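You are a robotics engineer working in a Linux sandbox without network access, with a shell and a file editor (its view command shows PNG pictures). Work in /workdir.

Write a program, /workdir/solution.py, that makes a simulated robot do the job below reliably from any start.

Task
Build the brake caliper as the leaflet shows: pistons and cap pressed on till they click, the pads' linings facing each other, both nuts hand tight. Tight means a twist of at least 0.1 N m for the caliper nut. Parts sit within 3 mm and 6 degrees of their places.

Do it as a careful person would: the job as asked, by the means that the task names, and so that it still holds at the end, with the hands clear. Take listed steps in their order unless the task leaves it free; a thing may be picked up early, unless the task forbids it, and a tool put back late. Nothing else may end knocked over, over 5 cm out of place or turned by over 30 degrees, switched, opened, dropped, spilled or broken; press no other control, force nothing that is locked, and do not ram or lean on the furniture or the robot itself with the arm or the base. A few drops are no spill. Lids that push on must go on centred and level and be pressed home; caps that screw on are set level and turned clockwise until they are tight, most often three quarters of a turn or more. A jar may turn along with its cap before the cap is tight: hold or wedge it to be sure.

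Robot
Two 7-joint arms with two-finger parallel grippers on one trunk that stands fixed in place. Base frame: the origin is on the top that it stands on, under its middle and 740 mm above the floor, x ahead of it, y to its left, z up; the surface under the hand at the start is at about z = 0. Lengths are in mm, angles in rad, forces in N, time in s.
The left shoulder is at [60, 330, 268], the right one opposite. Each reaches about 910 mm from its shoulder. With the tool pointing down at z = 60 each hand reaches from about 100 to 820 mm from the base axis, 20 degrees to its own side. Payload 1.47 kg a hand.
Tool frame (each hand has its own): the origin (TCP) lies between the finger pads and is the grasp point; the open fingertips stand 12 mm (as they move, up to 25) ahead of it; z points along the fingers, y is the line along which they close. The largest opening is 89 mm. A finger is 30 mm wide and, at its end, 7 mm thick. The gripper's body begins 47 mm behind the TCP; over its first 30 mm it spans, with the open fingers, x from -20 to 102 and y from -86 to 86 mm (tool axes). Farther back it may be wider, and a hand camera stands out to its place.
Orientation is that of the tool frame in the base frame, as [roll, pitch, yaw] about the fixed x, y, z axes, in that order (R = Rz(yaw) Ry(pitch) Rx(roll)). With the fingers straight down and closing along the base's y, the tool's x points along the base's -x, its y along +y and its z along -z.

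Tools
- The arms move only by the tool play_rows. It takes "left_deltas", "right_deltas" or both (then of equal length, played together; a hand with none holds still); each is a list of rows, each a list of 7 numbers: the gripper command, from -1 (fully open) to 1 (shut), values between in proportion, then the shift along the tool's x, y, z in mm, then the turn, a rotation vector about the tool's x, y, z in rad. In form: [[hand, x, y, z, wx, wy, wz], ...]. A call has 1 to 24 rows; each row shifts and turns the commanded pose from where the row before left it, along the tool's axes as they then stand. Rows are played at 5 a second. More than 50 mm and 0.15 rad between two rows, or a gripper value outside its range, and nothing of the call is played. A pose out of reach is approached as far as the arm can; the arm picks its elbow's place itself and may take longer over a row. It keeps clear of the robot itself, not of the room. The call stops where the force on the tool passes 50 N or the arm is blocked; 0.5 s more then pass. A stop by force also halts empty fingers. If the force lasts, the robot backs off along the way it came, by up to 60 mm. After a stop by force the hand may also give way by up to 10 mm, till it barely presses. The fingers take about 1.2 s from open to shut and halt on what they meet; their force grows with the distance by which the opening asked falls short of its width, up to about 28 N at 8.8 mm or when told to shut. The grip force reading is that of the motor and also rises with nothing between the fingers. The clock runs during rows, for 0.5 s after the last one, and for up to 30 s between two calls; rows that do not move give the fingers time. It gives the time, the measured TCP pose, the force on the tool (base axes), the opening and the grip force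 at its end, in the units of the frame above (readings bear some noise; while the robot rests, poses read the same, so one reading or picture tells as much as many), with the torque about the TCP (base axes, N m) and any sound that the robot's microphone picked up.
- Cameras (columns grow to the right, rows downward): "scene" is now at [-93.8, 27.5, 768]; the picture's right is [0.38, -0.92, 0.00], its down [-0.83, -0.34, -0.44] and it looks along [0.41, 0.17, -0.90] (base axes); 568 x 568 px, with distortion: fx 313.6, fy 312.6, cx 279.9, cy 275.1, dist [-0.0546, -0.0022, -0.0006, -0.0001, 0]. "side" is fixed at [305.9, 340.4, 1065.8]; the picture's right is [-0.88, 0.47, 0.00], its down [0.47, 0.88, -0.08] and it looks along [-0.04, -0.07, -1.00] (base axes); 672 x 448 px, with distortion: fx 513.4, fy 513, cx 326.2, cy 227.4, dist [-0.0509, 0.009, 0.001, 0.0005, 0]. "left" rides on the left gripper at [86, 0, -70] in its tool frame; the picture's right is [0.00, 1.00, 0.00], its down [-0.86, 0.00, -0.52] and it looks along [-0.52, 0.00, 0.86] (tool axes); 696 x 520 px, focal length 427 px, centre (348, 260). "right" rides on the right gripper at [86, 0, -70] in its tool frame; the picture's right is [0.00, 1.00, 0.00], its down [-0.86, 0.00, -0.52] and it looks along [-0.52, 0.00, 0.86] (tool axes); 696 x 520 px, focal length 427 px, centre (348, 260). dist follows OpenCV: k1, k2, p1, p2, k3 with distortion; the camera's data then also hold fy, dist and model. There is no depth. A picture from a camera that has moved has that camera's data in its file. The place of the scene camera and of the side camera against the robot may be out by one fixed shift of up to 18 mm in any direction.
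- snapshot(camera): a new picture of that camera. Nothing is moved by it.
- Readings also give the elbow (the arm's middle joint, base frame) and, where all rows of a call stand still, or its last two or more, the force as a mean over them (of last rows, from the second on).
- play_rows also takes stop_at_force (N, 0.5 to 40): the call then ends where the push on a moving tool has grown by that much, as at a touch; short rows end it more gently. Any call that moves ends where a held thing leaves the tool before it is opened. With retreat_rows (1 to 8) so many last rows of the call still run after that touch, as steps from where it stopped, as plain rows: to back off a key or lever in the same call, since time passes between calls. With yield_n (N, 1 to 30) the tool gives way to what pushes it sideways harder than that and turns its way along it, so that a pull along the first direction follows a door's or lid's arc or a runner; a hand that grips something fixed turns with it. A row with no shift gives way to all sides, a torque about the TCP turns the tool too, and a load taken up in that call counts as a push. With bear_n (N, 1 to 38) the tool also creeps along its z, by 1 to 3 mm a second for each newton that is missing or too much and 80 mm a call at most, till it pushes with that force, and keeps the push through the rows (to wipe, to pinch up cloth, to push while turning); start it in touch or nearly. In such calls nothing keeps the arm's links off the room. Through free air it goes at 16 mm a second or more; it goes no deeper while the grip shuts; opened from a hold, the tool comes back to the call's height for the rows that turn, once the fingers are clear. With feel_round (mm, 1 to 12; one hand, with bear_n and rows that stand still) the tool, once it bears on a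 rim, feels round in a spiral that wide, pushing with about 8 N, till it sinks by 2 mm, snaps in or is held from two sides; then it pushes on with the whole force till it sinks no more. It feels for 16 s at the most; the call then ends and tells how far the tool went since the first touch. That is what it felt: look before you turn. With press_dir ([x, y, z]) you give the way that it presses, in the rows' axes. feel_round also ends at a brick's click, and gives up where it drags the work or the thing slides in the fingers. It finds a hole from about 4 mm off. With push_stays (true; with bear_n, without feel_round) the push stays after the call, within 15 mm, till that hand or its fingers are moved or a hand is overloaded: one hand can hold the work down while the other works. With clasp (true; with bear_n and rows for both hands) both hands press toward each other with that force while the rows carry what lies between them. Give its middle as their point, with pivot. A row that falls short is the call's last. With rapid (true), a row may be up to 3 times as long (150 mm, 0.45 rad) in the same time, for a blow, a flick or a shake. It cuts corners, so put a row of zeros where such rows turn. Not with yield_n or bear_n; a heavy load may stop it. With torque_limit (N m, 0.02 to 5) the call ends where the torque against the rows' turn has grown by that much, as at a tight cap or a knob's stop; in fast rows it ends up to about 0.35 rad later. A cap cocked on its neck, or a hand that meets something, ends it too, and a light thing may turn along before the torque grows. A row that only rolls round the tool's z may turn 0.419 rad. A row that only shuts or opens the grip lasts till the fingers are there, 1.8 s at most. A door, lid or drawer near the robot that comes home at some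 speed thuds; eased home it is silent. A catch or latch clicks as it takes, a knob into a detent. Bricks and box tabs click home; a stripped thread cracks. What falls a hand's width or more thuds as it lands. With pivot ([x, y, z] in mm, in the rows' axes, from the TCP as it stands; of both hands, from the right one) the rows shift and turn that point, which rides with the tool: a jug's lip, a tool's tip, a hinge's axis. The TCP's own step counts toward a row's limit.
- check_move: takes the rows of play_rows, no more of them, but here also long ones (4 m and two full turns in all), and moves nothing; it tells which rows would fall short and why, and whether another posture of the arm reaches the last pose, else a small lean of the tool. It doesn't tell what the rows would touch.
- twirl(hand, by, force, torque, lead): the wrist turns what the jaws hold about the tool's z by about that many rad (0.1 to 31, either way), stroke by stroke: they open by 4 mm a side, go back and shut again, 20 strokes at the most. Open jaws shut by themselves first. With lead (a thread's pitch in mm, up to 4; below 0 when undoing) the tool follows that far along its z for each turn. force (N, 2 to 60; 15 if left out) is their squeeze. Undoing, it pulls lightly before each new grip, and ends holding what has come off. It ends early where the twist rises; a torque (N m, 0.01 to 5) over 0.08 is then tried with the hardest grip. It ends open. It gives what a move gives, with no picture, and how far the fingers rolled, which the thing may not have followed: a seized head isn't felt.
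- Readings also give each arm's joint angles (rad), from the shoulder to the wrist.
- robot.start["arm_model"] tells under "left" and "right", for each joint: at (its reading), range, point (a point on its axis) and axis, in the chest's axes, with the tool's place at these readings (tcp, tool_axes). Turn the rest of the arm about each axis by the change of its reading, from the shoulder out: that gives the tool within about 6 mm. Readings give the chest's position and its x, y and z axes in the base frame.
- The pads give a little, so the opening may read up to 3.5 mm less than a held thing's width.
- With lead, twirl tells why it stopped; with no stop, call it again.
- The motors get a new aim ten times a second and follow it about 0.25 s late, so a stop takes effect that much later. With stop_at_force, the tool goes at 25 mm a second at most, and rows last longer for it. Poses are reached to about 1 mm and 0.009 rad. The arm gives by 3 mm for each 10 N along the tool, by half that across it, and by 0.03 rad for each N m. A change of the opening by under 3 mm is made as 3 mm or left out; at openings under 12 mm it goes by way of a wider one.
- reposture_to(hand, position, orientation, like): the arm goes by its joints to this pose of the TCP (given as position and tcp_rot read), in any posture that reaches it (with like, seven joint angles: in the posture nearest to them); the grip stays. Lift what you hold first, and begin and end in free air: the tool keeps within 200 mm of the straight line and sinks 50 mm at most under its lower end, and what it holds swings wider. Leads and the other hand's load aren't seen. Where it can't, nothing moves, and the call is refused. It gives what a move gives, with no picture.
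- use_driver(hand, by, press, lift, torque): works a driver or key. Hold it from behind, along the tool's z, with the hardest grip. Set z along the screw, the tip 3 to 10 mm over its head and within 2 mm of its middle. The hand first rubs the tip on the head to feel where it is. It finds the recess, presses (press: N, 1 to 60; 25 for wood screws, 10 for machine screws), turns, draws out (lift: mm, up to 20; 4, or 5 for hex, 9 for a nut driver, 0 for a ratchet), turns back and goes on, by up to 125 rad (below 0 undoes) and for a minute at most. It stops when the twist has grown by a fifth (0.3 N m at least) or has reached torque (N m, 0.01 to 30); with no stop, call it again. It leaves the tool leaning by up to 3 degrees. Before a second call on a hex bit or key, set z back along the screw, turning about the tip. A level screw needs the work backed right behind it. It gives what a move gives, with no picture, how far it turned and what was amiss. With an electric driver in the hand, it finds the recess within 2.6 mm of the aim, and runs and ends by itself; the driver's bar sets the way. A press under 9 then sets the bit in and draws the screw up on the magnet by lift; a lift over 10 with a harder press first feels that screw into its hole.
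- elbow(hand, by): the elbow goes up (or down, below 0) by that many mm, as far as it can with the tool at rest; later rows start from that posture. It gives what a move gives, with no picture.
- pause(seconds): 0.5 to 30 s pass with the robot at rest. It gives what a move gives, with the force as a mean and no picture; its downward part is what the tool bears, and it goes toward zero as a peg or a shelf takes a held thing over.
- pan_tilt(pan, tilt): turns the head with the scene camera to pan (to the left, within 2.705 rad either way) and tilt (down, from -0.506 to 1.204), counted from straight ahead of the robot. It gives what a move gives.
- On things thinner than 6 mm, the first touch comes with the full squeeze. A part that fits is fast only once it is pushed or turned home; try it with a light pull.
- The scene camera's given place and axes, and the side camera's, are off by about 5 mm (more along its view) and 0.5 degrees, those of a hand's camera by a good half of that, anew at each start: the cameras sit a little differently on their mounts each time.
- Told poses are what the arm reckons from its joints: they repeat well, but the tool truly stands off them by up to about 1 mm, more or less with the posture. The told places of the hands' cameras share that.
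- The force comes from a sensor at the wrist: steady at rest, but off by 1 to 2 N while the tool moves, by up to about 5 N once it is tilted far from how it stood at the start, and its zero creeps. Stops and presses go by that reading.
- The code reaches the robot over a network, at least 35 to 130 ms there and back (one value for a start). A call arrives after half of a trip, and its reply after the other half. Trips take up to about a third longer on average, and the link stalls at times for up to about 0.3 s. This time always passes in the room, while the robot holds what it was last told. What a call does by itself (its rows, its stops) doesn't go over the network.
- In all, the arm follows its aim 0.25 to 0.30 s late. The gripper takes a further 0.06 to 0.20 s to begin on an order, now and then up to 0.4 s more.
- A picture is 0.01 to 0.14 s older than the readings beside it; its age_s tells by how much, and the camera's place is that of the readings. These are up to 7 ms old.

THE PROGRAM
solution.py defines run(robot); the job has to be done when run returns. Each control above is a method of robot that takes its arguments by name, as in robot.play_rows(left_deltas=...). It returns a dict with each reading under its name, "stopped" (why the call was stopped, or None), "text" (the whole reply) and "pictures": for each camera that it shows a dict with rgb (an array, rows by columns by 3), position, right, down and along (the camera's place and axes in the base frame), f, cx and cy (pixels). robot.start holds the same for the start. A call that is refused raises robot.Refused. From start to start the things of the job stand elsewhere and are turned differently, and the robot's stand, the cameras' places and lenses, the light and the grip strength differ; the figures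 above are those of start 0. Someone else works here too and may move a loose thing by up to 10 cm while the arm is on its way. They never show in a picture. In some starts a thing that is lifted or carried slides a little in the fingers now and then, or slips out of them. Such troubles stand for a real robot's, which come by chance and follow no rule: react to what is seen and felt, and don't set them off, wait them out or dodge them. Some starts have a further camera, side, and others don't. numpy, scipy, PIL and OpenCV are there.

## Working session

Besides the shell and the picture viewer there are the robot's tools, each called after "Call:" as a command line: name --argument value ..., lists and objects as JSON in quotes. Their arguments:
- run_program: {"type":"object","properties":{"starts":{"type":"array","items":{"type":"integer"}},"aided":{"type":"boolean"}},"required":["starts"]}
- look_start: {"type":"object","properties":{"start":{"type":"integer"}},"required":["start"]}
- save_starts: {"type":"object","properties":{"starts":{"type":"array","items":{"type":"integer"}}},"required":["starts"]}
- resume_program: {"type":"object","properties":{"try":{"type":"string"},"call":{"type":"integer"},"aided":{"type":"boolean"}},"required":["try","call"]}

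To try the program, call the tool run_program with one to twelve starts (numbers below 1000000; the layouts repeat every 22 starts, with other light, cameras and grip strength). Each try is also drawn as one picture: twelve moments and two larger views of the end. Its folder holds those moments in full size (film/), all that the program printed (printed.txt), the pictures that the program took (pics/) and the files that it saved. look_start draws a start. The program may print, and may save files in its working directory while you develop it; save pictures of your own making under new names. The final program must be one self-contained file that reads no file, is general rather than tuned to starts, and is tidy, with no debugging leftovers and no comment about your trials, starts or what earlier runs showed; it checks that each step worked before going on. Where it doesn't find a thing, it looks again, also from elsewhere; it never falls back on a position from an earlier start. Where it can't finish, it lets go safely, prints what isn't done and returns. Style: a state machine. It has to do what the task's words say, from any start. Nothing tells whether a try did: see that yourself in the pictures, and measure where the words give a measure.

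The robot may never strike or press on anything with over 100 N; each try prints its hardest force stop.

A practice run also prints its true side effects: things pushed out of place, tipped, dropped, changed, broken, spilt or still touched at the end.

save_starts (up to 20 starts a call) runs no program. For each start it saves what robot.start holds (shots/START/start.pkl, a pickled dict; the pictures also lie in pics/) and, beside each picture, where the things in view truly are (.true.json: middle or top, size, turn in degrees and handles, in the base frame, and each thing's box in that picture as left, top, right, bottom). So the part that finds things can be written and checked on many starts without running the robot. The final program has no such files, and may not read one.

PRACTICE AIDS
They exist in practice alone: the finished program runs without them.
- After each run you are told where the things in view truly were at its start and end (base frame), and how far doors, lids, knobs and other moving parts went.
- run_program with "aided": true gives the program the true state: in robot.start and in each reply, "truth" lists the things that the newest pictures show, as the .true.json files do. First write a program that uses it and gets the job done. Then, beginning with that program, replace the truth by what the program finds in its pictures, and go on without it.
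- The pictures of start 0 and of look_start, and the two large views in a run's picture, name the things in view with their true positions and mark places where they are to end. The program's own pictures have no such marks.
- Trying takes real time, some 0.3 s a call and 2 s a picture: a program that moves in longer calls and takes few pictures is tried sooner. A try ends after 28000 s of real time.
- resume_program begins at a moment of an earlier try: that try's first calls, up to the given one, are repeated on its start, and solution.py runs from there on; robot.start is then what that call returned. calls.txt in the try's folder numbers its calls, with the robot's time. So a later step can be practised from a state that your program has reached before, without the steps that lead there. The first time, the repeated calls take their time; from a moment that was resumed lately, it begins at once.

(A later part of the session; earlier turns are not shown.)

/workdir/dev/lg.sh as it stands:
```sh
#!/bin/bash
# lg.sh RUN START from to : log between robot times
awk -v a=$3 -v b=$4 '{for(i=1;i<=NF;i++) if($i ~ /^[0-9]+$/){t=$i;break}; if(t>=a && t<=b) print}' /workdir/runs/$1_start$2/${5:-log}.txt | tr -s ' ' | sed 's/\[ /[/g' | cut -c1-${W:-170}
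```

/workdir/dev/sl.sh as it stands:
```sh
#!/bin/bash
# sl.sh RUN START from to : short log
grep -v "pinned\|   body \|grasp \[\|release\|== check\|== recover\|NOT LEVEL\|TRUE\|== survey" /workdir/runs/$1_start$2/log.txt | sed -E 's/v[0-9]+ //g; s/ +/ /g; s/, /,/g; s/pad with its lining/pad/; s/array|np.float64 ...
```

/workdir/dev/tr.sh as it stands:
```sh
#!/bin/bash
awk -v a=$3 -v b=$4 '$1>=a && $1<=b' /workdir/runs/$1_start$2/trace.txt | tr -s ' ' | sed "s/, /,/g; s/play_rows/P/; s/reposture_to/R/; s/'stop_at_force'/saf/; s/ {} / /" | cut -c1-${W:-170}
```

Call:
run_program --starts '[400,401,402,403,404,405,406,407,408,409,410,411]'

```text
start 400: the program ran to its end; ended at 1216 s after 599 calls; force stops 0; side effects: none; picture: runs/037_start400/film.png
truly, at the start (base frame, mm): caliper body middle [166.0, -104.0, 60.0], turned 55.0 degrees; brake pad middle [271.0, 190.0, 23.0], turned -90.0 degrees; brake pad middle [271.0, 80.0, 23.0], turned 90.0 degrees; outer caliper half middle [261.0, -404.0, 28.0], turned -90.0 degrees; brake piston middle [175.0, 210.0, 20.0], turned -90.0 degrees; caliper nut middle [309.0, -237.0, 10.0], turned 37.0 degrees; brake piston middle [175.0, 147.0, 20.0], turned -90.0 degrees; caliper nut middle [182.0, -431.0, 8.0], turned 177.0 degrees; bleed nipple cap middle [323.0, -352.0, 7.0], turned -42.0 degrees; brake caliper leaflet middle [497.0, -18.0, 133.0], turned -80.0 degrees; orange t-shirt middle [467.0, -348.0, 44.0], its own corners (two of the hem, then the upper outer ends) [[373.0, -356.0, 4.0], [477.0, -329.0, 2.0], [386.0, -477.0, 12.0], [398.0, -288.0, 1.0]], the middle of its top edge [577.0, -380.0, 5.0], 12% lying open; brake pad board middle [225.0, 135.0, 12.0], turned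 -90.0 degrees; caliper parts board middle [215.0, -320.0, 9.0], turned -87.0 degrees
truly, at the end (base frame, mm): caliper body middle [166.0, -104.0, 60.0], turned 55.0 degrees; pad pin middle [164.0, -71.0, 61.0], turned -31.0 degrees; brake pad middle [165.0, -103.0, 65.0], turned 55.0 degrees; pad pin middle [134.0, -113.0, 61.0], turned -17.0 degrees; brake pad middle [164.0, -103.0, 74.0], turned -125.0 degrees; outer caliper half middle [166.0, -103.0, 102.0], turned 55.0 degrees; brake piston middle [160.0, -123.0, 49.0], turned 27.0 degrees; caliper nut middle [199.0, -57.0, 112.0], turned 148.0 degrees; brake piston middle [181.0, -92.0, 49.0], turned 100.0 degrees; caliper nut middle [133.0, -151.0, 112.0], turned -77.0 degrees; bleed nipple cap middle [166.0, -103.0, 119.0], turned 3.0 degrees; orange t-shirt middle [467.0, -348.0, 44.0], its own corners (two of the hem, then the upper outer ends) [[373.0, -356.0, 4.0], [477.0, -329.0, 2.0], [386.0, -477.0, 12.0], [398.0, -288.0, 1.0]], the middle of its top edge [577.0, -380.0, 5.0], 12% lying open; caliper parts board middle [215.0, -320.0, 9.0], turned -87.0 degrees
The caliper is built.

start 401: the program ran to its end; ended at 1625 s after 701 calls; force stops 0; side effects: none; picture: runs/037_start401/film.png
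truly, at the start (base frame, mm): caliper body middle [191.0, 202.0, 60.0], turned -77.0 degrees; pad pin middle [175.0, 390.0, 32.0], turned -90.0 degrees; brake pad middle [271.0, 490.0, 23.0], turned -90.0 degrees; pad pin middle [175.0, 350.0, 32.0], turned -90.0 degrees; brake pad middle [271.0, 380.0, 23.0], turned 90.0 degrees; outer caliper half middle [266.0, 26.0, 35.0], turned -179.0 degrees; brake piston middle [175.0, 510.0, 20.0], turned -90.0 degrees; caliper nut middle [156.0, -16.0, 15.0], turned 63.0 degrees; brake piston middle [208.0, 462.0, 20.0], turned -167.0 degrees; caliper nut middle [126.0, -91.0, 6.0], turned -92.0 degrees; bleed nipple cap middle [217.0, -55.0, 16.0], turned -31.0 degrees; orange t-shirt middle [467.0, -47.0, 44.0], its own corners (two of the hem, then the upper outer ends) [[373.0, -56.0, 4.0], [477.0, -28.0, 2.0], [386.0, -176.0, 12.0], [398.0, 12.0, 1.0]], the middle of its top edge [577.0, -80.0, 5.0], 12% lying open; caliper parts board middle [225.0, -15.0, 9.0], turned -90.0 degrees; brake caliper leaflet middle [464.0, 373.0, 133.0], turned -99.0 degrees; brake pad board middle [225.0, 435.0, 12.0], turned -90.0 degrees
truly, at the end (base frame, mm): caliper body middle [191.0, 202.0, 60.0], turned -77.0 degrees; pad pin middle [217.0, 181.0, 61.0], turned 114.0 degrees; brake pad middle [193.0, 202.0, 65.0], turned -77.0 degrees; pad pin middle [205.0, 231.0, 61.0], turned -84.0 degrees; brake pad middle [193.0, 202.0, 74.0], turned 103.0 degrees; outer caliper half middle [192.0, 201.0, 102.0], turned 103.0 degrees; brake piston middle [190.0, 182.0, 49.0], turned 151.0 degrees; caliper nut middle [204.0, 146.0, 112.0], turned 18.0 degrees; brake piston middle [181.0, 218.0, 49.0], turned -73.0 degrees; caliper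 nut middle [178.0, 257.0, 112.0], turned -134.0 degrees; bleed nipple cap middle [192.0, 201.0, 119.0], turned -46.0 degrees; orange t-shirt middle [467.0, -47.0, 44.0], its own corners (two of the hem, then the upper outer ends) [[373.0, -56.0, 4.0], [477.0, -28.0, 2.0], [386.0, -176.0, 12.0], [398.0, 12.0, 1.0]], the middle of its top edge [577.0, -80.0, 5.0], 12% lying open
Setback: the body is not to be seen
The caliper is built.

start 402: the program ran to its end; ended at 1070 s after 513 calls; force stops 0; side effects: none; picture: runs/037_start402/film.png
truly, at the start (base frame, mm): caliper body middle [244.0, 223.0, 60.0], turned -5.0 degrees; pad pin middle [175.0, 390.0, 32.0], turned -90.0 degrees; brake pad middle [271.0, 490.0, 23.0], turned -90.0 degrees; pad pin middle [175.0, 350.0, 32.0], turned -90.0 degrees; brake pad middle [271.0, 380.0, 23.0], turned 90.0 degrees; outer caliper half middle [187.0, -80.0, 31.0], turned 57.0 degrees; brake piston middle [175.0, 510.0, 20.0], turned -90.0 degrees; caliper nut middle [137.0, 2.0, 15.0], turned -54.0 degrees; brake piston middle [175.0, 447.0, 20.0], turned -90.0 degrees; caliper nut middle [147.0, -42.0, 15.0], turned -117.0 degrees; bleed nipple cap middle [191.0, 27.0, 16.0], turned -150.0 degrees; orange t-shirt middle [467.0, -48.0, 44.0], its own corners (two of the hem, then the upper outer ends) [[373.0, -56.0, 4.0], [477.0, -29.0, 2.0], [386.0, -177.0, 12.0], [398.0, 12.0, 1.0]], the middle of its top edge [577.0, -80.0, 5.0], 12% lying open; caliper parts board middle [224.0, -28.0, 9.0], turned -89.0 degrees; brake caliper leaflet middle [488.0, 348.0, 133.0], turned -91.0 degrees
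truly, at the end (base frame, mm): caliper body middle [244.0, 223.0, 60.0], turned -5.0 degrees; pad pin middle [272.0, 241.0, 61.0], turned -150.0 degrees; brake pad middle [245.0, 225.0, 65.0], turned -5.0 degrees; pad pin middle [220.0, 246.0, 61.0], turned -19.0 degrees; brake pad middle [245.0, 225.0, 74.0], turned 174.0 degrees; outer caliper half middle [244.0, 223.0, 102.0], turned -5.0 degrees; brake piston middle [225.0, 218.0, 49.0], turned -141.0 degrees; caliper nut middle [187.0, 228.0, 112.0], turned -106.0 degrees; brake piston middle [262.0, 215.0, 49.0], turned -119.0 degrees; caliper nut middle [300.0, 217.0, 112.0], turned -107.0 degrees; bleed nipple cap middle [244.0, 223.0, 119.0], turned -144.0 degrees; orange t-shirt middle [467.0, -48.0, 44.0], its own corners (two of the hem, then the upper outer ends) [[373.0, -56.0, 4.0], [477.0, -29.0, 2.0], [386.0, -177.0, 12.0], [398.0, 12.0, 1.0]], the middle of its top edge [577.0, -80.0, 5.0], 12% lying open
The caliper is built.

start 403: the program ran to its end; ended at 1769 s after 854 calls; force stops 0; side effects: none; picture: runs/037_start403/film.png
truly, at the start (base frame, mm): caliper body middle [209.0, 5.0, 60.0], turned -98.0 degrees; brake pad middle [276.0, 285.0, 23.0], turned -94.0 degrees; brake pad middle [269.0, 175.0, 23.0], turned 86.0 degrees; outer caliper half middle [277.0, -308.0, 27.0], turned -2.0 degrees; brake piston middle [182.0, 311.0, 20.0], turned -94.0 degrees; caliper nut middle [125.0, -156.0, 6.0], turned 110.0 degrees; brake piston middle [178.0, 248.0, 20.0], turned -94.0 degrees; caliper nut middle [153.0, -304.0, 15.0], turned 163.0 degrees; bleed nipple cap middle [212.0, -155.0, 16.0], turned -56.0 degrees; brake caliper leaflet middle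 [492.0, 153.0, 133.0], turned -98.0 degrees; brake pad board middle [227.0, 233.0, 12.0], turned -94.0 degrees; orange t-shirt middle [467.0, -248.0, 44.0], its own corners (two of the hem, then the upper outer ends) [[373.0, -256.0, 4.0], [477.0, -229.0, 2.0], [386.0, -377.0, 12.0], [398.0, -188.0, 1.0]], the middle of its top edge [577.0, -280.0, 5.0], 12% lying open
truly, at the end (base frame, mm): caliper body middle [209.0, 5.0, 60.0], turned -98.0 degrees; pad pin middle [226.0, -24.0, 61.0], turned -67.0 degrees; brake pad middle [212.0, 4.0, 65.0], turned -98.0 degrees; brake pad middle [211.0, 4.0, 74.0], turned 81.0 degrees; outer caliper half middle [209.0, 4.0, 102.0], turned 81.0 degrees; brake piston middle [201.0, -13.0, 49.0], turned -153.0 degrees; caliper nut middle [218.0, 61.0, 112.0], turned 40.0 degrees; brake piston middle [206.0, 24.0, 49.0], turned -113.0 degrees; caliper nut middle [201.0, -52.0, 112.0], turned 84.0 degrees; bleed nipple cap middle [209.0, 4.0, 119.0], turned -47.0 degrees; orange t-shirt middle [465.0, -238.0, 38.0], its own corners (two of the hem, then the upper outer ends) [[372.0, -257.0, 4.0], [477.0, -228.0, 2.0], [388.0, -378.0, 12.0], [398.0, -188.0, 1.0]], the middle of its top edge [577.0, -280.0, 5.0], 13% lying open; caliper parts board middle [225.0, -215.0, 9.0], turned -90.0 degrees
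Setback: the piston slipped out of the fingers
Setback: the pad with its lining up slipped out of the fingers
Setback: the fingers missed the pad with its lining up
solution.py:1924: UserWarning: Gimbal lock detected. Setting third angle to zero since it is not possible to uniquely determine all angles.
  taker.travel(relay.posture)
The caliper is built.

start 404: the program ran to its end; ended at 1596 s after 774 calls; force stops 0; side effects: none; picture: runs/037_start404/film.png
truly, at the start (base frame, mm): caliper body middle [260.0, 29.0, 60.0], turned -4.0 degrees; brake pad middle [271.0, 290.0, 23.0], turned -90.0 degrees; brake pad middle [271.0, 180.0, 23.0], turned 90.0 degrees; outer caliper half middle [215.0, -250.0, 31.0], turned 97.0 degrees; brake piston middle [175.0, 310.0, 20.0], turned -90.0 degrees; caliper nut middle [192.0, -131.0, 15.0], turned -172.0 degrees; brake piston middle [175.0, 247.0, 20.0], turned -90.0 degrees; caliper nut middle [138.0, -220.0, 10.0], turned 178.0 degrees; bleed nipple cap middle [130.0, -185.0, 7.0], turned 177.0 degrees; brake caliper leaflet middle [484.0, 144.0, 133.0], turned -90.0 degrees; orange t-shirt middle [467.0, -247.0, 44.0], its own corners (two of the hem, then the upper outer ends) [[373.0, -256.0, 4.0], [477.0, -228.0, 2.0], [386.0, -376.0, 12.0], [398.0, -188.0, 1.0]], the middle of its top edge [577.0, -280.0, 5.0], 12% lying open; brake pad board middle [225.0, 235.0, 12.0], turned -90.0 degrees; caliper parts board middle [235.0, -217.0, 9.0], turned -89.0 degrees
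truly, at the end (base frame, mm): caliper body middle [260.0, 29.0, 60.0], turned -4.0 degrees; brake pad middle [260.0, 31.0, 65.0], turned -4.0 degrees; brake pad middle [260.0, 32.0, 74.0], turned 176.0 degrees; outer caliper half middle [260.0, 28.0, 102.0], turned 176.0 degrees; brake piston middle [278.0, 21.0, 49.0], turned -73.0 degrees; caliper nut middle [317.0, 25.0, 112.0], turned -180.0 degrees; brake piston middle [241.0, 24.0, 49.0], turned -25.0 degrees; caliper nut middle [203.0, 32.0, 112.0], turned 75.0 degrees; bleed nipple cap middle [260.0, 28.0, 119.0], turned 150.0 degrees; orange t-shirt middle [467.0, -247.0, 44.0], its own corners (two of the hem, then the upper outer ends) [[373.0, -256.0, 4.0], [477.0, -228.0, 2.0], [386.0, -376.0, 12.0], [398.0, -188.0, 1.0]], the middle of its top edge [577.0, -280.0, 5.0], 12% lying open; caliper parts board middle [236.0, -218.0, 9.0], turned -89.0 degrees
Setback: it found no way there; nothing moved
Setback: it found no way there; nothing moved
The caliper is built.

start 405: the program ran to its end; ended at 1163 s after 574 calls; force stops 0; side effects: none; picture: runs/037_start405/film.png
truly, at the start (base frame, mm): caliper body middle [212.0, 12.0, 60.0], turned 175.0 degrees; brake pad middle [321.0, 340.0, 23.0], turned -90.0 degrees; brake pad middle [321.0, 230.0, 23.0], turned 90.0 degrees; outer caliper half middle [304.0, -275.0, 25.0], turned 145.0 degrees; brake piston middle [225.0, 360.0, 20.0], turned -90.0 degrees; caliper nut middle [243.0, -274.0, 8.0], turned 83.0 degrees; brake piston middle [258.0, 278.0, 20.0], turned 90.0 degrees; caliper nut middle [206.0, -153.0, 15.0], turned 133.0 degrees; bleed nipple cap middle [177.0, -251.0, 7.0], turned 49.0 degrees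; brake caliper leaflet middle [535.0, 135.0, 133.0], turned -88.0 degrees; orange t-shirt middle [517.0, -198.0, 44.0], its own corners (two of the hem, then the upper outer ends) [[423.0, -206.0, 4.0], [527.0, -179.0, 2.0], [436.0, -327.0, 12.0], [448.0, -138.0, 1.0]], the middle of its top edge [627.0, -230.0, 5.0], 12% lying open; brake pad board middle [275.0, 285.0, 12.0], turned -90.0 degrees; caliper parts board middle [285.0, -165.0, 9.0], turned -89.0 degrees
truly, at the end (base frame, mm): caliper body middle [212.0, 13.0, 60.0], turned 174.0 degrees; pad pin middle [236.0, -10.0, 61.0], turned -7.0 degrees; brake pad middle [212.0, 11.0, 65.0], turned 175.0 degrees; pad pin middle [185.0, -5.0, 61.0], turned -109.0 degrees; brake pad middle [212.0, 10.0, 74.0], turned -5.0 degrees; outer caliper half middle [212.0, 12.0, 102.0], turned 174.0 degrees; brake piston middle [195.0, 20.0, 49.0], turned 147.0 degrees; caliper nut middle [269.0, 7.0, 112.0], turned -17.0 degrees; brake piston middle [231.0, 17.0, 49.0], turned 77.0 degrees; caliper nut middle [156.0, 18.0, 112.0], turned 87.0 degrees; bleed nipple cap middle [212.0, 12.0, 119.0], turned 7.0 degrees; orange t-shirt middle [517.0, -198.0, 44.0], its own corners (two of the hem, then the upper outer ends) [[423.0, -206.0, 4.0], [527.0, -179.0, 2.0], [436.0, -327.0, 12.0], [448.0, -138.0, 1.0]], the middle of its top edge [627.0, -230.0, 5.0], 12% lying open; caliper parts board middle [285.0, -165.0, 9.0], turned -89.0 degrees
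The caliper is built.

start 406: the program ran to its end; ended at 1513 s after 723 calls; force stops 0; side effects: none; picture: runs/037_start406/film.png
truly, at the start (base frame, mm): caliper body middle [146.0, 178.0, 60.0], turned 3.0 degrees; pad pin middle [175.0, 390.0, 32.0], turned -90.0 degrees; brake pad middle [271.0, 490.0, 23.0], turned -90.0 degrees; pad pin middle [175.0, 350.0, 32.0], turned -90.0 degrees; brake pad middle [271.0, 380.0, 23.0], turned 90.0 degrees; outer caliper half middle [284.0, 27.0, 36.0], turned 55.0 degrees; brake piston middle [175.0, 510.0, 20.0], turned -90.0 degrees; caliper nut middle [194.0, -105.0, 15.0], turned -40.0 degrees; brake piston middle [175.0, 447.0, 20.0], turned -90.0 degrees; caliper nut middle [136.0, -102.0, 8.0], turned -85.0 degrees; bleed nipple cap middle [150.0, -12.0, 16.0], turned -142.0 degrees; orange t-shirt middle [467.0, -48.0, 44.0], its own corners (two of the hem, then the upper outer ends) [[373.0, -56.0, 4.0], [477.0, -29.0, 2.0], [386.0, -177.0, 12.0], [398.0, 12.0, 1.0]], the middle of its top edge [577.0, -80.0, 5.0], 12% lying open; brake caliper leaflet middle [468.0, 316.0, 133.0], turned -90.0 degrees; caliper parts board middle [229.0, -6.0, 9.0], turned -82.0 degrees
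truly, at the end (base frame, mm): caliper body middle [146.0, 178.0, 60.0], turned 3.0 degrees; pad pin middle [171.0, 200.0, 61.0], turned -172.0 degrees; brake pad middle [146.0, 180.0, 65.0], turned 3.0 degrees; pad pin middle [119.0, 197.0, 61.0], turned 130.0 degrees; brake pad middle [146.0, 181.0, 74.0], turned -177.0 degrees; outer caliper half middle [146.0, 178.0, 102.0], turned 3.0 degrees; brake piston middle [128.0, 171.0, 49.0], turned 84.0 degrees; caliper nut middle [203.0, 181.0, 112.0], turned -10.0 degrees; brake piston middle [165.0, 173.0, 49.0], turned -162.0 degrees; caliper nut middle [89.0, 175.0, 112.0], turned 172.0 degrees; bleed nipple cap middle [146.0, 178.0, 119.0], turned -118.0 degrees; orange t-shirt middle [467.0, -48.0, 44.0], its own corners (two of the hem, then the upper outer ends) [[373.0, -56.0, 4.0], [477.0, -29.0, 2.0], [386.0, -177.0, 12.0], [398.0, 12.0, 1.0]], the middle of its top edge [577.0, -80.0, 5.0], 12% lying open
Setback: the pad with its lining up slipped out of the fingers
The caliper is built.

start 407: the program ran to its end; ended at 1254 s after 626 calls; force stops 0; side effects: none; picture: runs/037_start407/film.png
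truly, at the start (base frame, mm): caliper body middle [240.0, 203.0, 60.0], turned -73.0 degrees; pad pin middle [175.0, 390.0, 32.0], turned -90.0 degrees; brake pad middle [271.0, 490.0, 23.0], turned -90.0 degrees; pad pin middle [175.0, 350.0, 32.0], turned -90.0 degrees; brake pad middle [271.0, 380.0, 23.0], turned 90.0 degrees; outer caliper half middle [227.0, 39.0, 34.0], turned -16.0 degrees; brake piston middle [175.0, 510.0, 20.0], turned -90.0 degrees; caliper nut middle [144.0, -119.0, 10.0], turned 141.0 degrees; brake piston middle [175.0, 447.0, 20.0], turned -90.0 degrees; caliper nut middle [125.0, -61.0, 6.0], turned -99.0 degrees; bleed nipple cap middle [235.0, -58.0, 16.0], turned -135.0 degrees; orange t-shirt middle [467.0, -48.0, 44.0], its own corners (two of the hem, then the upper outer ends) [[373.0, -56.0, 4.0], [477.0, -29.0, 2.0], [386.0, -177.0, 12.0], [398.0, 12.0, 1.0]], the middle of its top edge [577.0, -80.0, 5.0], 12% lying open; brake caliper leaflet middle [460.0, 278.0, 133.0], turned -84.0 degrees; caliper parts board middle [225.0, -15.0, 9.0], turned -90.0 degrees; brake pad board middle [225.0, 435.0, 12.0], turned -90.0 degrees
truly, at the end (base frame, mm): caliper body middle [240.0, 203.0, 60.0], turned -73.0 degrees; pad pin middle [267.0, 184.0, 61.0], turned 143.0 degrees; brake pad middle [242.0, 203.0, 65.0], turned -73.0 degrees; pad pin middle [251.0, 233.0, 61.0], turned -72.0 degrees; brake pad middle [242.0, 204.0, 74.0], turned 107.0 degrees; outer caliper half middle [240.0, 204.0, 102.0], turned -73.0 degrees; brake piston middle [228.0, 219.0, 49.0], turned 163.0 degrees; caliper nut middle [223.0, 257.0, 112.0], turned -159.0 degrees; brake piston middle [239.0, 183.0, 49.0], turned -145.0 degrees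; caliper nut middle [256.0, 148.0, 112.0], turned -162.0 degrees; bleed nipple cap middle [240.0, 203.0, 119.0], turned 176.0 degrees; orange t-shirt middle [467.0, -48.0, 44.0], its own corners (two of the hem, then the upper outer ends) [[373.0, -56.0, 4.0], [477.0, -29.0, 2.0], [386.0, -177.0, 12.0], [398.0, 12.0, 1.0]], the middle of its top edge [577.0, -80.0, 5.0], 12% lying open
Setback: the nut is not where it was
The caliper is built.

start 408: the program ran to its end; ended at 1397 s after 705 calls; force stops 1, the hardest at 74 N; side effects: none; picture: runs/037_start408/film.png
truly, at the start (base frame, mm): caliper body middle [191.0, -88.0, 60.0], turned -89.0 degrees; pad pin middle [175.0, 90.0, 32.0], turned -90.0 degrees; brake pad middle [271.0, 190.0, 23.0], turned -90.0 degrees; pad pin middle [175.0, 50.0, 32.0], turned -90.0 degrees; brake pad middle [271.0, 80.0, 23.0], turned 90.0 degrees; outer caliper half middle [289.0, -364.0, 34.0], turned 83.0 degrees; brake piston middle [175.0, 210.0, 20.0], turned -90.0 degrees; caliper nut middle [156.0, -221.0, 15.0], turned -51.0 degrees; brake piston middle [175.0, 147.0, 20.0], turned -90.0 degrees; caliper nut middle [133.0, -254.0, 8.0], turned 0.0 degrees; bleed nipple cap middle [212.0, -369.0, 16.0], turned 87.0 degrees; brake caliper leaflet middle [486.0, -12.0, 133.0], turned -87.0 degrees; orange t-shirt middle [467.0, -348.0, 44.0], its own corners (two of the hem, then the upper outer ends) [[373.0, -356.0, 4.0], [477.0, -329.0, 2.0], [386.0, -477.0, 12.0], [398.0, -288.0, 1.0]], the middle of its top edge [577.0, -380.0, 5.0], 12% lying open; brake pad board middle [225.0, 135.0, 12.0], turned -90.0 degrees; caliper parts board middle [233.0, -312.0, 9.0], turned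 -95.0 degrees
truly, at the end (base frame, mm): caliper body middle [190.0, -87.0, 60.0], turned -88.0 degrees; pad pin middle [209.0, -60.0, 61.0], turned -133.0 degrees; brake pad middle [192.0, -86.0, 65.0], turned -88.0 degrees; pad pin middle [211.0, -112.0, 61.0], turned -55.0 degrees; brake pad middle [192.0, -87.0, 74.0], turned 92.0 degrees; outer caliper half middle [189.0, -87.0, 102.0], turned 92.0 degrees; brake piston middle [184.0, -106.0, 49.0], turned -89.0 degrees; caliper nut middle [192.0, -144.0, 112.0], turned 98.0 degrees; brake piston middle [183.0, -69.0, 49.0], turned -40.0 degrees; caliper nut middle [187.0, -30.0, 112.0], turned 142.0 degrees; bleed nipple cap middle [189.0, -87.0, 119.0], turned 18.0 degrees; orange t-shirt middle [467.0, -348.0, 44.0], its own corners (two of the hem, then the upper outer ends) [[373.0, -356.0, 4.0], [477.0, -329.0, 2.0], [386.0, -477.0, 12.0], [398.0, -288.0, 1.0]], the middle of its top edge [577.0, -380.0, 5.0], 12% lying open; caliper parts board middle [233.0, -312.0, 9.0], turned -95.0 degrees
Setback: stopped (left hand): the force on the tool passed its limit at 74 N (the readings are from after the stop); the commanded pose is now the measured one
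The caliper is built.

start 409: the program ran to its end; ended at 1462 s after 704 calls; force stops 0; side effects: none; picture: runs/037_start409/film.png
truly, at the start (base frame, mm): caliper body middle [213.0, -36.0, 60.0], turned -87.0 degrees; pad pin middle [230.0, 136.0, 32.0], turned -90.0 degrees; brake pad middle [326.0, 237.0, 23.0], turned -90.0 degrees; pad pin middle [230.0, 96.0, 32.0], turned -90.0 degrees; brake pad middle [326.0, 127.0, 23.0], turned 90.0 degrees; outer caliper half middle [286.0, -331.0, 33.0], turned 178.0 degrees; brake piston middle [229.0, 256.0, 20.0], turned -90.0 degrees; caliper nut middle [252.0, -213.0, 15.0], turned 127.0 degrees; brake piston middle [264.0, 206.0, 20.0], turned 78.0 degrees; caliper nut middle [259.0, -285.0, 15.0], turned 115.0 degrees; bleed nipple cap middle [204.0, -270.0, 16.0], turned -122.0 degrees; brake caliper leaflet middle [556.0, 43.0, 133.0], turned -92.0 degrees; brake pad board middle [279.0, 181.0, 12.0], turned -90.0 degrees; orange t-shirt middle [517.0, -298.0, 44.0], its own corners (two of the hem, then the upper outer ends) [[423.0, -306.0, 4.0], [527.0, -279.0, 2.0], [436.0, -427.0, 12.0], [448.0, -238.0, 1.0]], the middle of its top edge [627.0, -330.0, 5.0], 12% lying open
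truly, at the end (base frame, mm): caliper body middle [213.0, -36.0, 60.0], turned -87.0 degrees; pad pin middle [234.0, -61.0, 61.0], turned -57.0 degrees; brake pad middle [214.0, -36.0, 65.0], turned -88.0 degrees; pad pin middle [231.0, -9.0, 61.0], turned -12.0 degrees; brake pad middle [213.0, -37.0, 74.0], turned 94.0 degrees; outer caliper half middle [212.0, -35.0, 102.0], turned -87.0 degrees; brake piston middle [207.0, -55.0, 49.0], turned -139.0 degrees; caliper nut middle [215.0, -93.0, 112.0], turned 125.0 degrees; brake piston middle [206.0, -18.0, 49.0], turned 152.0 degrees; caliper nut middle [210.0, 21.0, 112.0], turned 81.0 degrees; bleed nipple cap middle [212.0, -36.0, 119.0], turned -143.0 degrees; orange t-shirt middle [517.0, -298.0, 44.0], its own corners (two of the hem, then the upper outer ends) [[423.0, -306.0, 4.0], [527.0, -279.0, 2.0], [436.0, -427.0, 12.0], [448.0, -238.0, 1.0]], the middle of its top edge [627.0, -330.0, 5.0], 12% lying open; caliper parts board middle [271.0, -278.0, 9.0], turned -87.0 degrees
Setback: the pad with its lining down slipped out of the fingers
Setback: the pad with its lining down slipped out of the fingers
Setback: the nut is not fast
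Setback: the nut is not fast
The caliper is built.

start 410: the program ran to its end; ended at 1307 s after 600 calls; force stops 0; side effects: none; picture: runs/037_start410/film.png
truly, at the start (base frame, mm): caliper body middle [314.0, 103.0, 60.0], turned -12.0 degrees; pad pin middle [275.0, 290.0, 32.0], turned -90.0 degrees; brake pad middle [371.0, 390.0, 23.0], turned -90.0 degrees; pad pin middle [275.0, 250.0, 32.0], turned -90.0 degrees; brake pad middle [371.0, 280.0, 23.0], turned 90.0 degrees; outer caliper half middle [237.0, -196.0, 27.0], turned 143.0 degrees; brake piston middle [275.0, 410.0, 20.0], turned -90.0 degrees; caliper nut middle [321.0, -220.0, 10.0], turned -88.0 degrees; brake piston middle [275.0, 347.0, 20.0], turned -90.0 degrees; caliper nut middle [274.0, -29.0, 15.0], turned 147.0 degrees; bleed nipple cap middle [412.0, -197.0, 16.0], turned 72.0 degrees; brake caliper leaflet middle [555.0, 216.0, 133.0], turned -91.0 degrees; orange t-shirt middle [567.0, -147.0, 44.0], its own corners (two of the hem, then the upper outer ends) [[473.0, -156.0, 4.0], [577.0, -128.0, 2.0], [486.0, -276.0, 12.0], [498.0, -88.0, 1.0]], the middle of its top edge [677.0, -180.0, 5.0], 12% lying open; caliper parts board middle [325.0, -116.0, 9.0], turned -91.0 degrees; brake pad board middle [325.0, 335.0, 12.0], turned -90.0 degrees
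truly, at the end (base frame, mm): caliper body middle [314.0, 103.0, 60.0], turned -12.0 degrees; pad pin middle [344.0, 117.0, 61.0], turned -70.0 degrees; brake pad middle [315.0, 105.0, 65.0], turned -12.0 degrees; pad pin middle [293.0, 128.0, 61.0], turned -6.0 degrees; brake pad middle [315.0, 105.0, 74.0], turned 168.0 degrees; outer caliper half middle [313.0, 102.0, 102.0], turned 168.0 degrees; brake piston middle [331.0, 93.0, 49.0], turned -103.0 degrees; caliper nut middle [258.0, 114.0, 112.0], turned 36.0 degrees; brake piston middle [295.0, 100.0, 49.0], turned 124.0 degrees; caliper nut middle [370.0, 91.0, 112.0], turned 142.0 degrees; bleed nipple cap middle [313.0, 102.0, 119.0], turned 127.0 degrees; caliper parts board middle [325.0, -116.0, 9.0], turned -91.0 degrees; orange t-shirt middle [567.0, -147.0, 44.0], its own corners (two of the hem, then the upper outer ends) [[473.0, -156.0, 4.0], [577.0, -128.0, 2.0], [486.0, -276.0, 12.0], [498.0, -88.0, 1.0]], the middle of its top edge [677.0, -180.0, 5.0], 12% lying open
Setback: the piston slipped out of the fingers
The caliper is built.

start 411: the program ran to its end; ended at 1425 s after 658 calls; force stops 0; side effects: none; picture: runs/037_start411/film.png
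truly, at the start (base frame, mm): caliper body middle [255.0, 225.0, 60.0], turned -180.0 degrees; pad pin middle [175.0, 379.0, 32.0], turned -91.0 degrees; brake pad middle [273.0, 477.0, 23.0], turned -91.0 degrees; pad pin middle [174.0, 339.0, 32.0], turned -91.0 degrees; brake pad middle [271.0, 367.0, 23.0], turned 89.0 degrees; outer caliper half middle [254.0, 23.0, 36.0], turned -103.0 degrees; brake piston middle [177.0, 498.0, 20.0], turned -91.0 degrees; caliper nut middle [186.0, -117.0, 6.0], turned 102.0 degrees; brake piston middle [176.0, 436.0, 20.0], turned -91.0 degrees; caliper nut middle [131.0, -119.0, 6.0], turned -74.0 degrees; bleed nipple cap middle [186.0, 21.0, 16.0], turned -131.0 degrees; orange t-shirt middle [467.0, -48.0, 44.0], its own corners (two of the hem, then the upper outer ends) [[373.0, -56.0, 4.0], [477.0, -29.0, 2.0], [386.0, -177.0, 12.0], [398.0, 12.0, 1.0]], the middle of its top edge [577.0, -80.0, 5.0], 12% lying open; brake caliper leaflet middle [508.0, 287.0, 133.0], turned -90.0 degrees; caliper parts board middle [215.0, 32.0, 9.0], turned -103.0 degrees
truly, at the end (base frame, mm): caliper body middle [255.0, 225.0, 60.0], turned 180.0 degrees; pad pin middle [229.0, 204.0, 61.0], turned -145.0 degrees; brake pad middle [255.0, 223.0, 65.0], turned 180.0 degrees; pad pin middle [281.0, 204.0, 61.0], turned 179.0 degrees; brake pad middle [254.0, 222.0, 74.0], turned 0.0 degrees; outer caliper half middle [254.0, 224.0, 102.0], turned -1.0 degrees; brake piston middle [236.0, 231.0, 49.0], turned -173.0 degrees; caliper nut middle [312.0, 224.0, 112.0], turned 157.0 degrees; brake piston middle [273.0, 230.0, 49.0], turned -105.0 degrees; caliper nut middle [198.0, 225.0, 112.0], turned -100.0 degrees; bleed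 nipple cap middle [254.0, 224.0, 119.0], turned -119.0 degrees; orange t-shirt middle [467.0, -48.0, 44.0], its own corners (two of the hem, then the upper outer ends) [[373.0, -56.0, 4.0], [477.0, -29.0, 2.0], [386.0, -177.0, 12.0], [398.0, 12.0, 1.0]], the middle of its top edge [577.0, -80.0, 5.0], 12% lying open
Setback: the piston is not where it was
Setback: the pad with its lining up slipped out of the fingers
The caliper is built.
```

```bash
cd /workdir; cp solution.py dev/solution_037.py; grep -n "passed its limit" runs/037_start408/trace.txt | cut -c1-60; T=$(grep "passed its limit" runs/037_start408/trace.txt | cut -d. -f1); W=150 dev/tr.sh 037 408 $((T-14)) $((T+3)); W=150 dev/lg.sh 037 408 $((T-50)) $((T+1)) | grep -v pinned; dev/sl.sh 037 403 | grep -v "pin \|nut\|cap\|press"
```

```text
490:1192.6 reposture_to left {} [280.1, -129.8, 502.7] F [0.
1178.9 R left [-114.5,607.3,584.1] F [1.1,0.8,-1.2] M [-0.01,0.27,0.09] gap 88.3 0.0 
1180.1 R left [-39.0,471.1,700.2] F [0.9,1.3,-1.6] M [0.04,0.3,0.19] gap 88.3 0.1 
1181.7 R left [32.7,289.8,742.6] F [0.7,0.7,-1.8] M [0.18,0.32,0.12] gap 88.3 0.1 
1185.9 R left [79.9,95.4,695.4] F [0.6,0.5,-2.4] M [0.26,0.36,0.11] gap 88.3 0.1 
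1188.4 R left [88.6,-67.8,563.3] F [0.6,0.7,-2.7] M [0.31,0.39,0.15] gap 88.3 0.1 
1189.7 R left [75.8,-159.8,559.8] F [0.4,1.2,-2.0] M [0.09,0.35,0.17] gap 88.3 0.0 
1191.0 R left [146.7,-261.2,506.6] F [0.1,0.8,-1.4] M [-0.08,0.19,0.06] gap 88.3 0.0 
1192.6 R left [280.1,-129.8,502.7] F [0.5,1.2,-0.6] M [-0.16,0.1,0.02] gap 88.3 0.0 stopped (left hand): the force on the tool passed its limit at 74 
1193.8 R left [437.0,10.8,426.6] F [0.6,1.2,-0.4] M [-0.17,0.1,0.0] gap 88.3 0.1 
1194.8 R left [506.8,202.9,359.8] F [0.2,1.3,-0.1] M [-0.16,0.06,0.02] gap 88.3 0.1 
1156 == screw nut cpu1 True
v80 v81 1166 body [-0.32 0.17 -0.47 -0.18 0.09 -0.02] z -0.76 0.49 
1166 == check nut cpu1
1193 !! inspect Setback('stopped (left hand): the force on the tool passed its limit at 74 N (the readings are from after the stop); the commanded pos
1193 == recover cap cpu0
128 == inspect piston cpu2 [180.4 311.5 20.1] tilt 0.0 score 0.92
159 == pick piston cpu13 right [20.5 -0. 35.3] lean 29.9 gap 31.7 28.1 q6 0.9 
175 == insert piston cpu1 q6 0.47
221 == inspect piston cpu2 [176.6 248.6 19.3] tilt 0.0 score 0.88
236 == pick piston cpu2 right [-0. 0. 34.8] lean 0.0 gap 26.8 0.6 q6 0.9 
238 !! insert ('the piston slipped out of the fingers')
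348 == inspect piston cpu4 [177.3 249.2 19.4] tilt 0.0 score 0.86
369 == pick piston cpu2 right [ 0. 0. 34.8] lean 0.1 gap 31.2 27.6 q6 0.9 
384 == insert piston cpu2 q6 0.79
574 == inspect lining up cpu3 [275.5 285.3 21.8] tilt 0.0 score 0.82
589 == pick lining up cpu0 right [ 0. 7.4 24.4] lean 0.0 gap 33.3 27.2 q6 1.0 
594 !! insert ('the pad up slipped out of the fingers')
686 rummage cpu 100.3 [219.7 -0.9 81.1] 0.7 0.85
724 == inspect lining up cpu12 [220.2 -0.7 80.4] tilt 41.8 score 0.85
754 !! pick ('the fingers missed the pad up')
866 rummage cpu 101.4 [186.7 6.8 64.8] -1.0 0.73
905 == inspect lining up cpu14 [186.8 6.8 65.1 ] tilt 179.7 score 0.84
936 == pick lining up cpu4 left [ 0. 7.4 20.4] lean 0.2 gap 36.9 28.5 q6 0.9 ('LAYOVER',([310. ,-20.47,237.4 ]),(90.0))
960 == hand_over lining up cpu1
984 == set_down lining up cpu1
1016 == inspect lining up cpu9 [ 380.3 -100.9 4.2] tilt 0.0 score 0.81
1050 == pick lining up cpu1 right [ 0. -7.4 25.0] lean 0.1 gap 36.9 28.2 q6 0.6 
1070 == insert lining up cpu1 q6 0.82
1104 == inspect ning down cpu2 [269.2 175.3 22.2] tilt 0.0 score 0.9
1119 == pick ning down cpu0 left [ 0. -7.4 25.9] lean 0.0 gap 36.9 27.3 q6 0.8 
1136 == insert ning down cpu1 q6 0.85
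1155 == inspect uter half cpu2 [ 276.8 -308.1 26.2] tilt 0.0 score 0.77
1170 == pick uter half cpu0 left [ 0. 0. 25.9] lean 0.1 gap 55.1 28.0 q6 1.1 
1193 == insert uter half cpu1 q6 0.9
1769 == finish cpu1
```

```bash
cd /workdir; ls; ls dev dev/src; wc -l dev/src/*; ls runs | tail -15
```

```text
dev
pics
runs
shots
solution.py
start0
v
dev:
armover.py
ba.py
build.sh
build_resume.py
build_stress.sh
carve.py
common.py
dbg.py
ed.py
exp_drop.py
exp_margin.py
exp_refuse.py
exp_stress.py
exp_survey.py
geo_body.py
geo_fing.py
geo_pad.py
geo_parts.py
joint.py
lg.sh
lib0.py
m14.pkl
mock.py
mock_world.py
mont.py
setup_mock.py
sl.sh
solution_029.py
solution_031.py
solution_037.py
src
src_037
t.py
t_drop.py
t_drop2.py
t_survey.py
tnear.py
tr.sh

dev/src:
a_geom.py
b_shapes.py
c_vision.py
e_kin.py
f_camera.py
g_arm.py
h_find.py
j_plan.py
k_job.py
  196 dev/src/a_geom.py
  175 dev/src/b_shapes.py
  186 dev/src/c_vision.py
  151 dev/src/e_kin.py
   57 dev/src/f_camera.py
  356 dev/src/g_arm.py
  204 dev/src/h_find.py
  291 dev/src/j_plan.py
  426 dev/src/k_job.py
 2042 total
034_start360
035_start360
036_start361
037_start400
037_start401
037_start402
037_start403
037_start404
037_start405
037_start406
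037_start407
037_start408
037_start409
037_start410
037_start411
```

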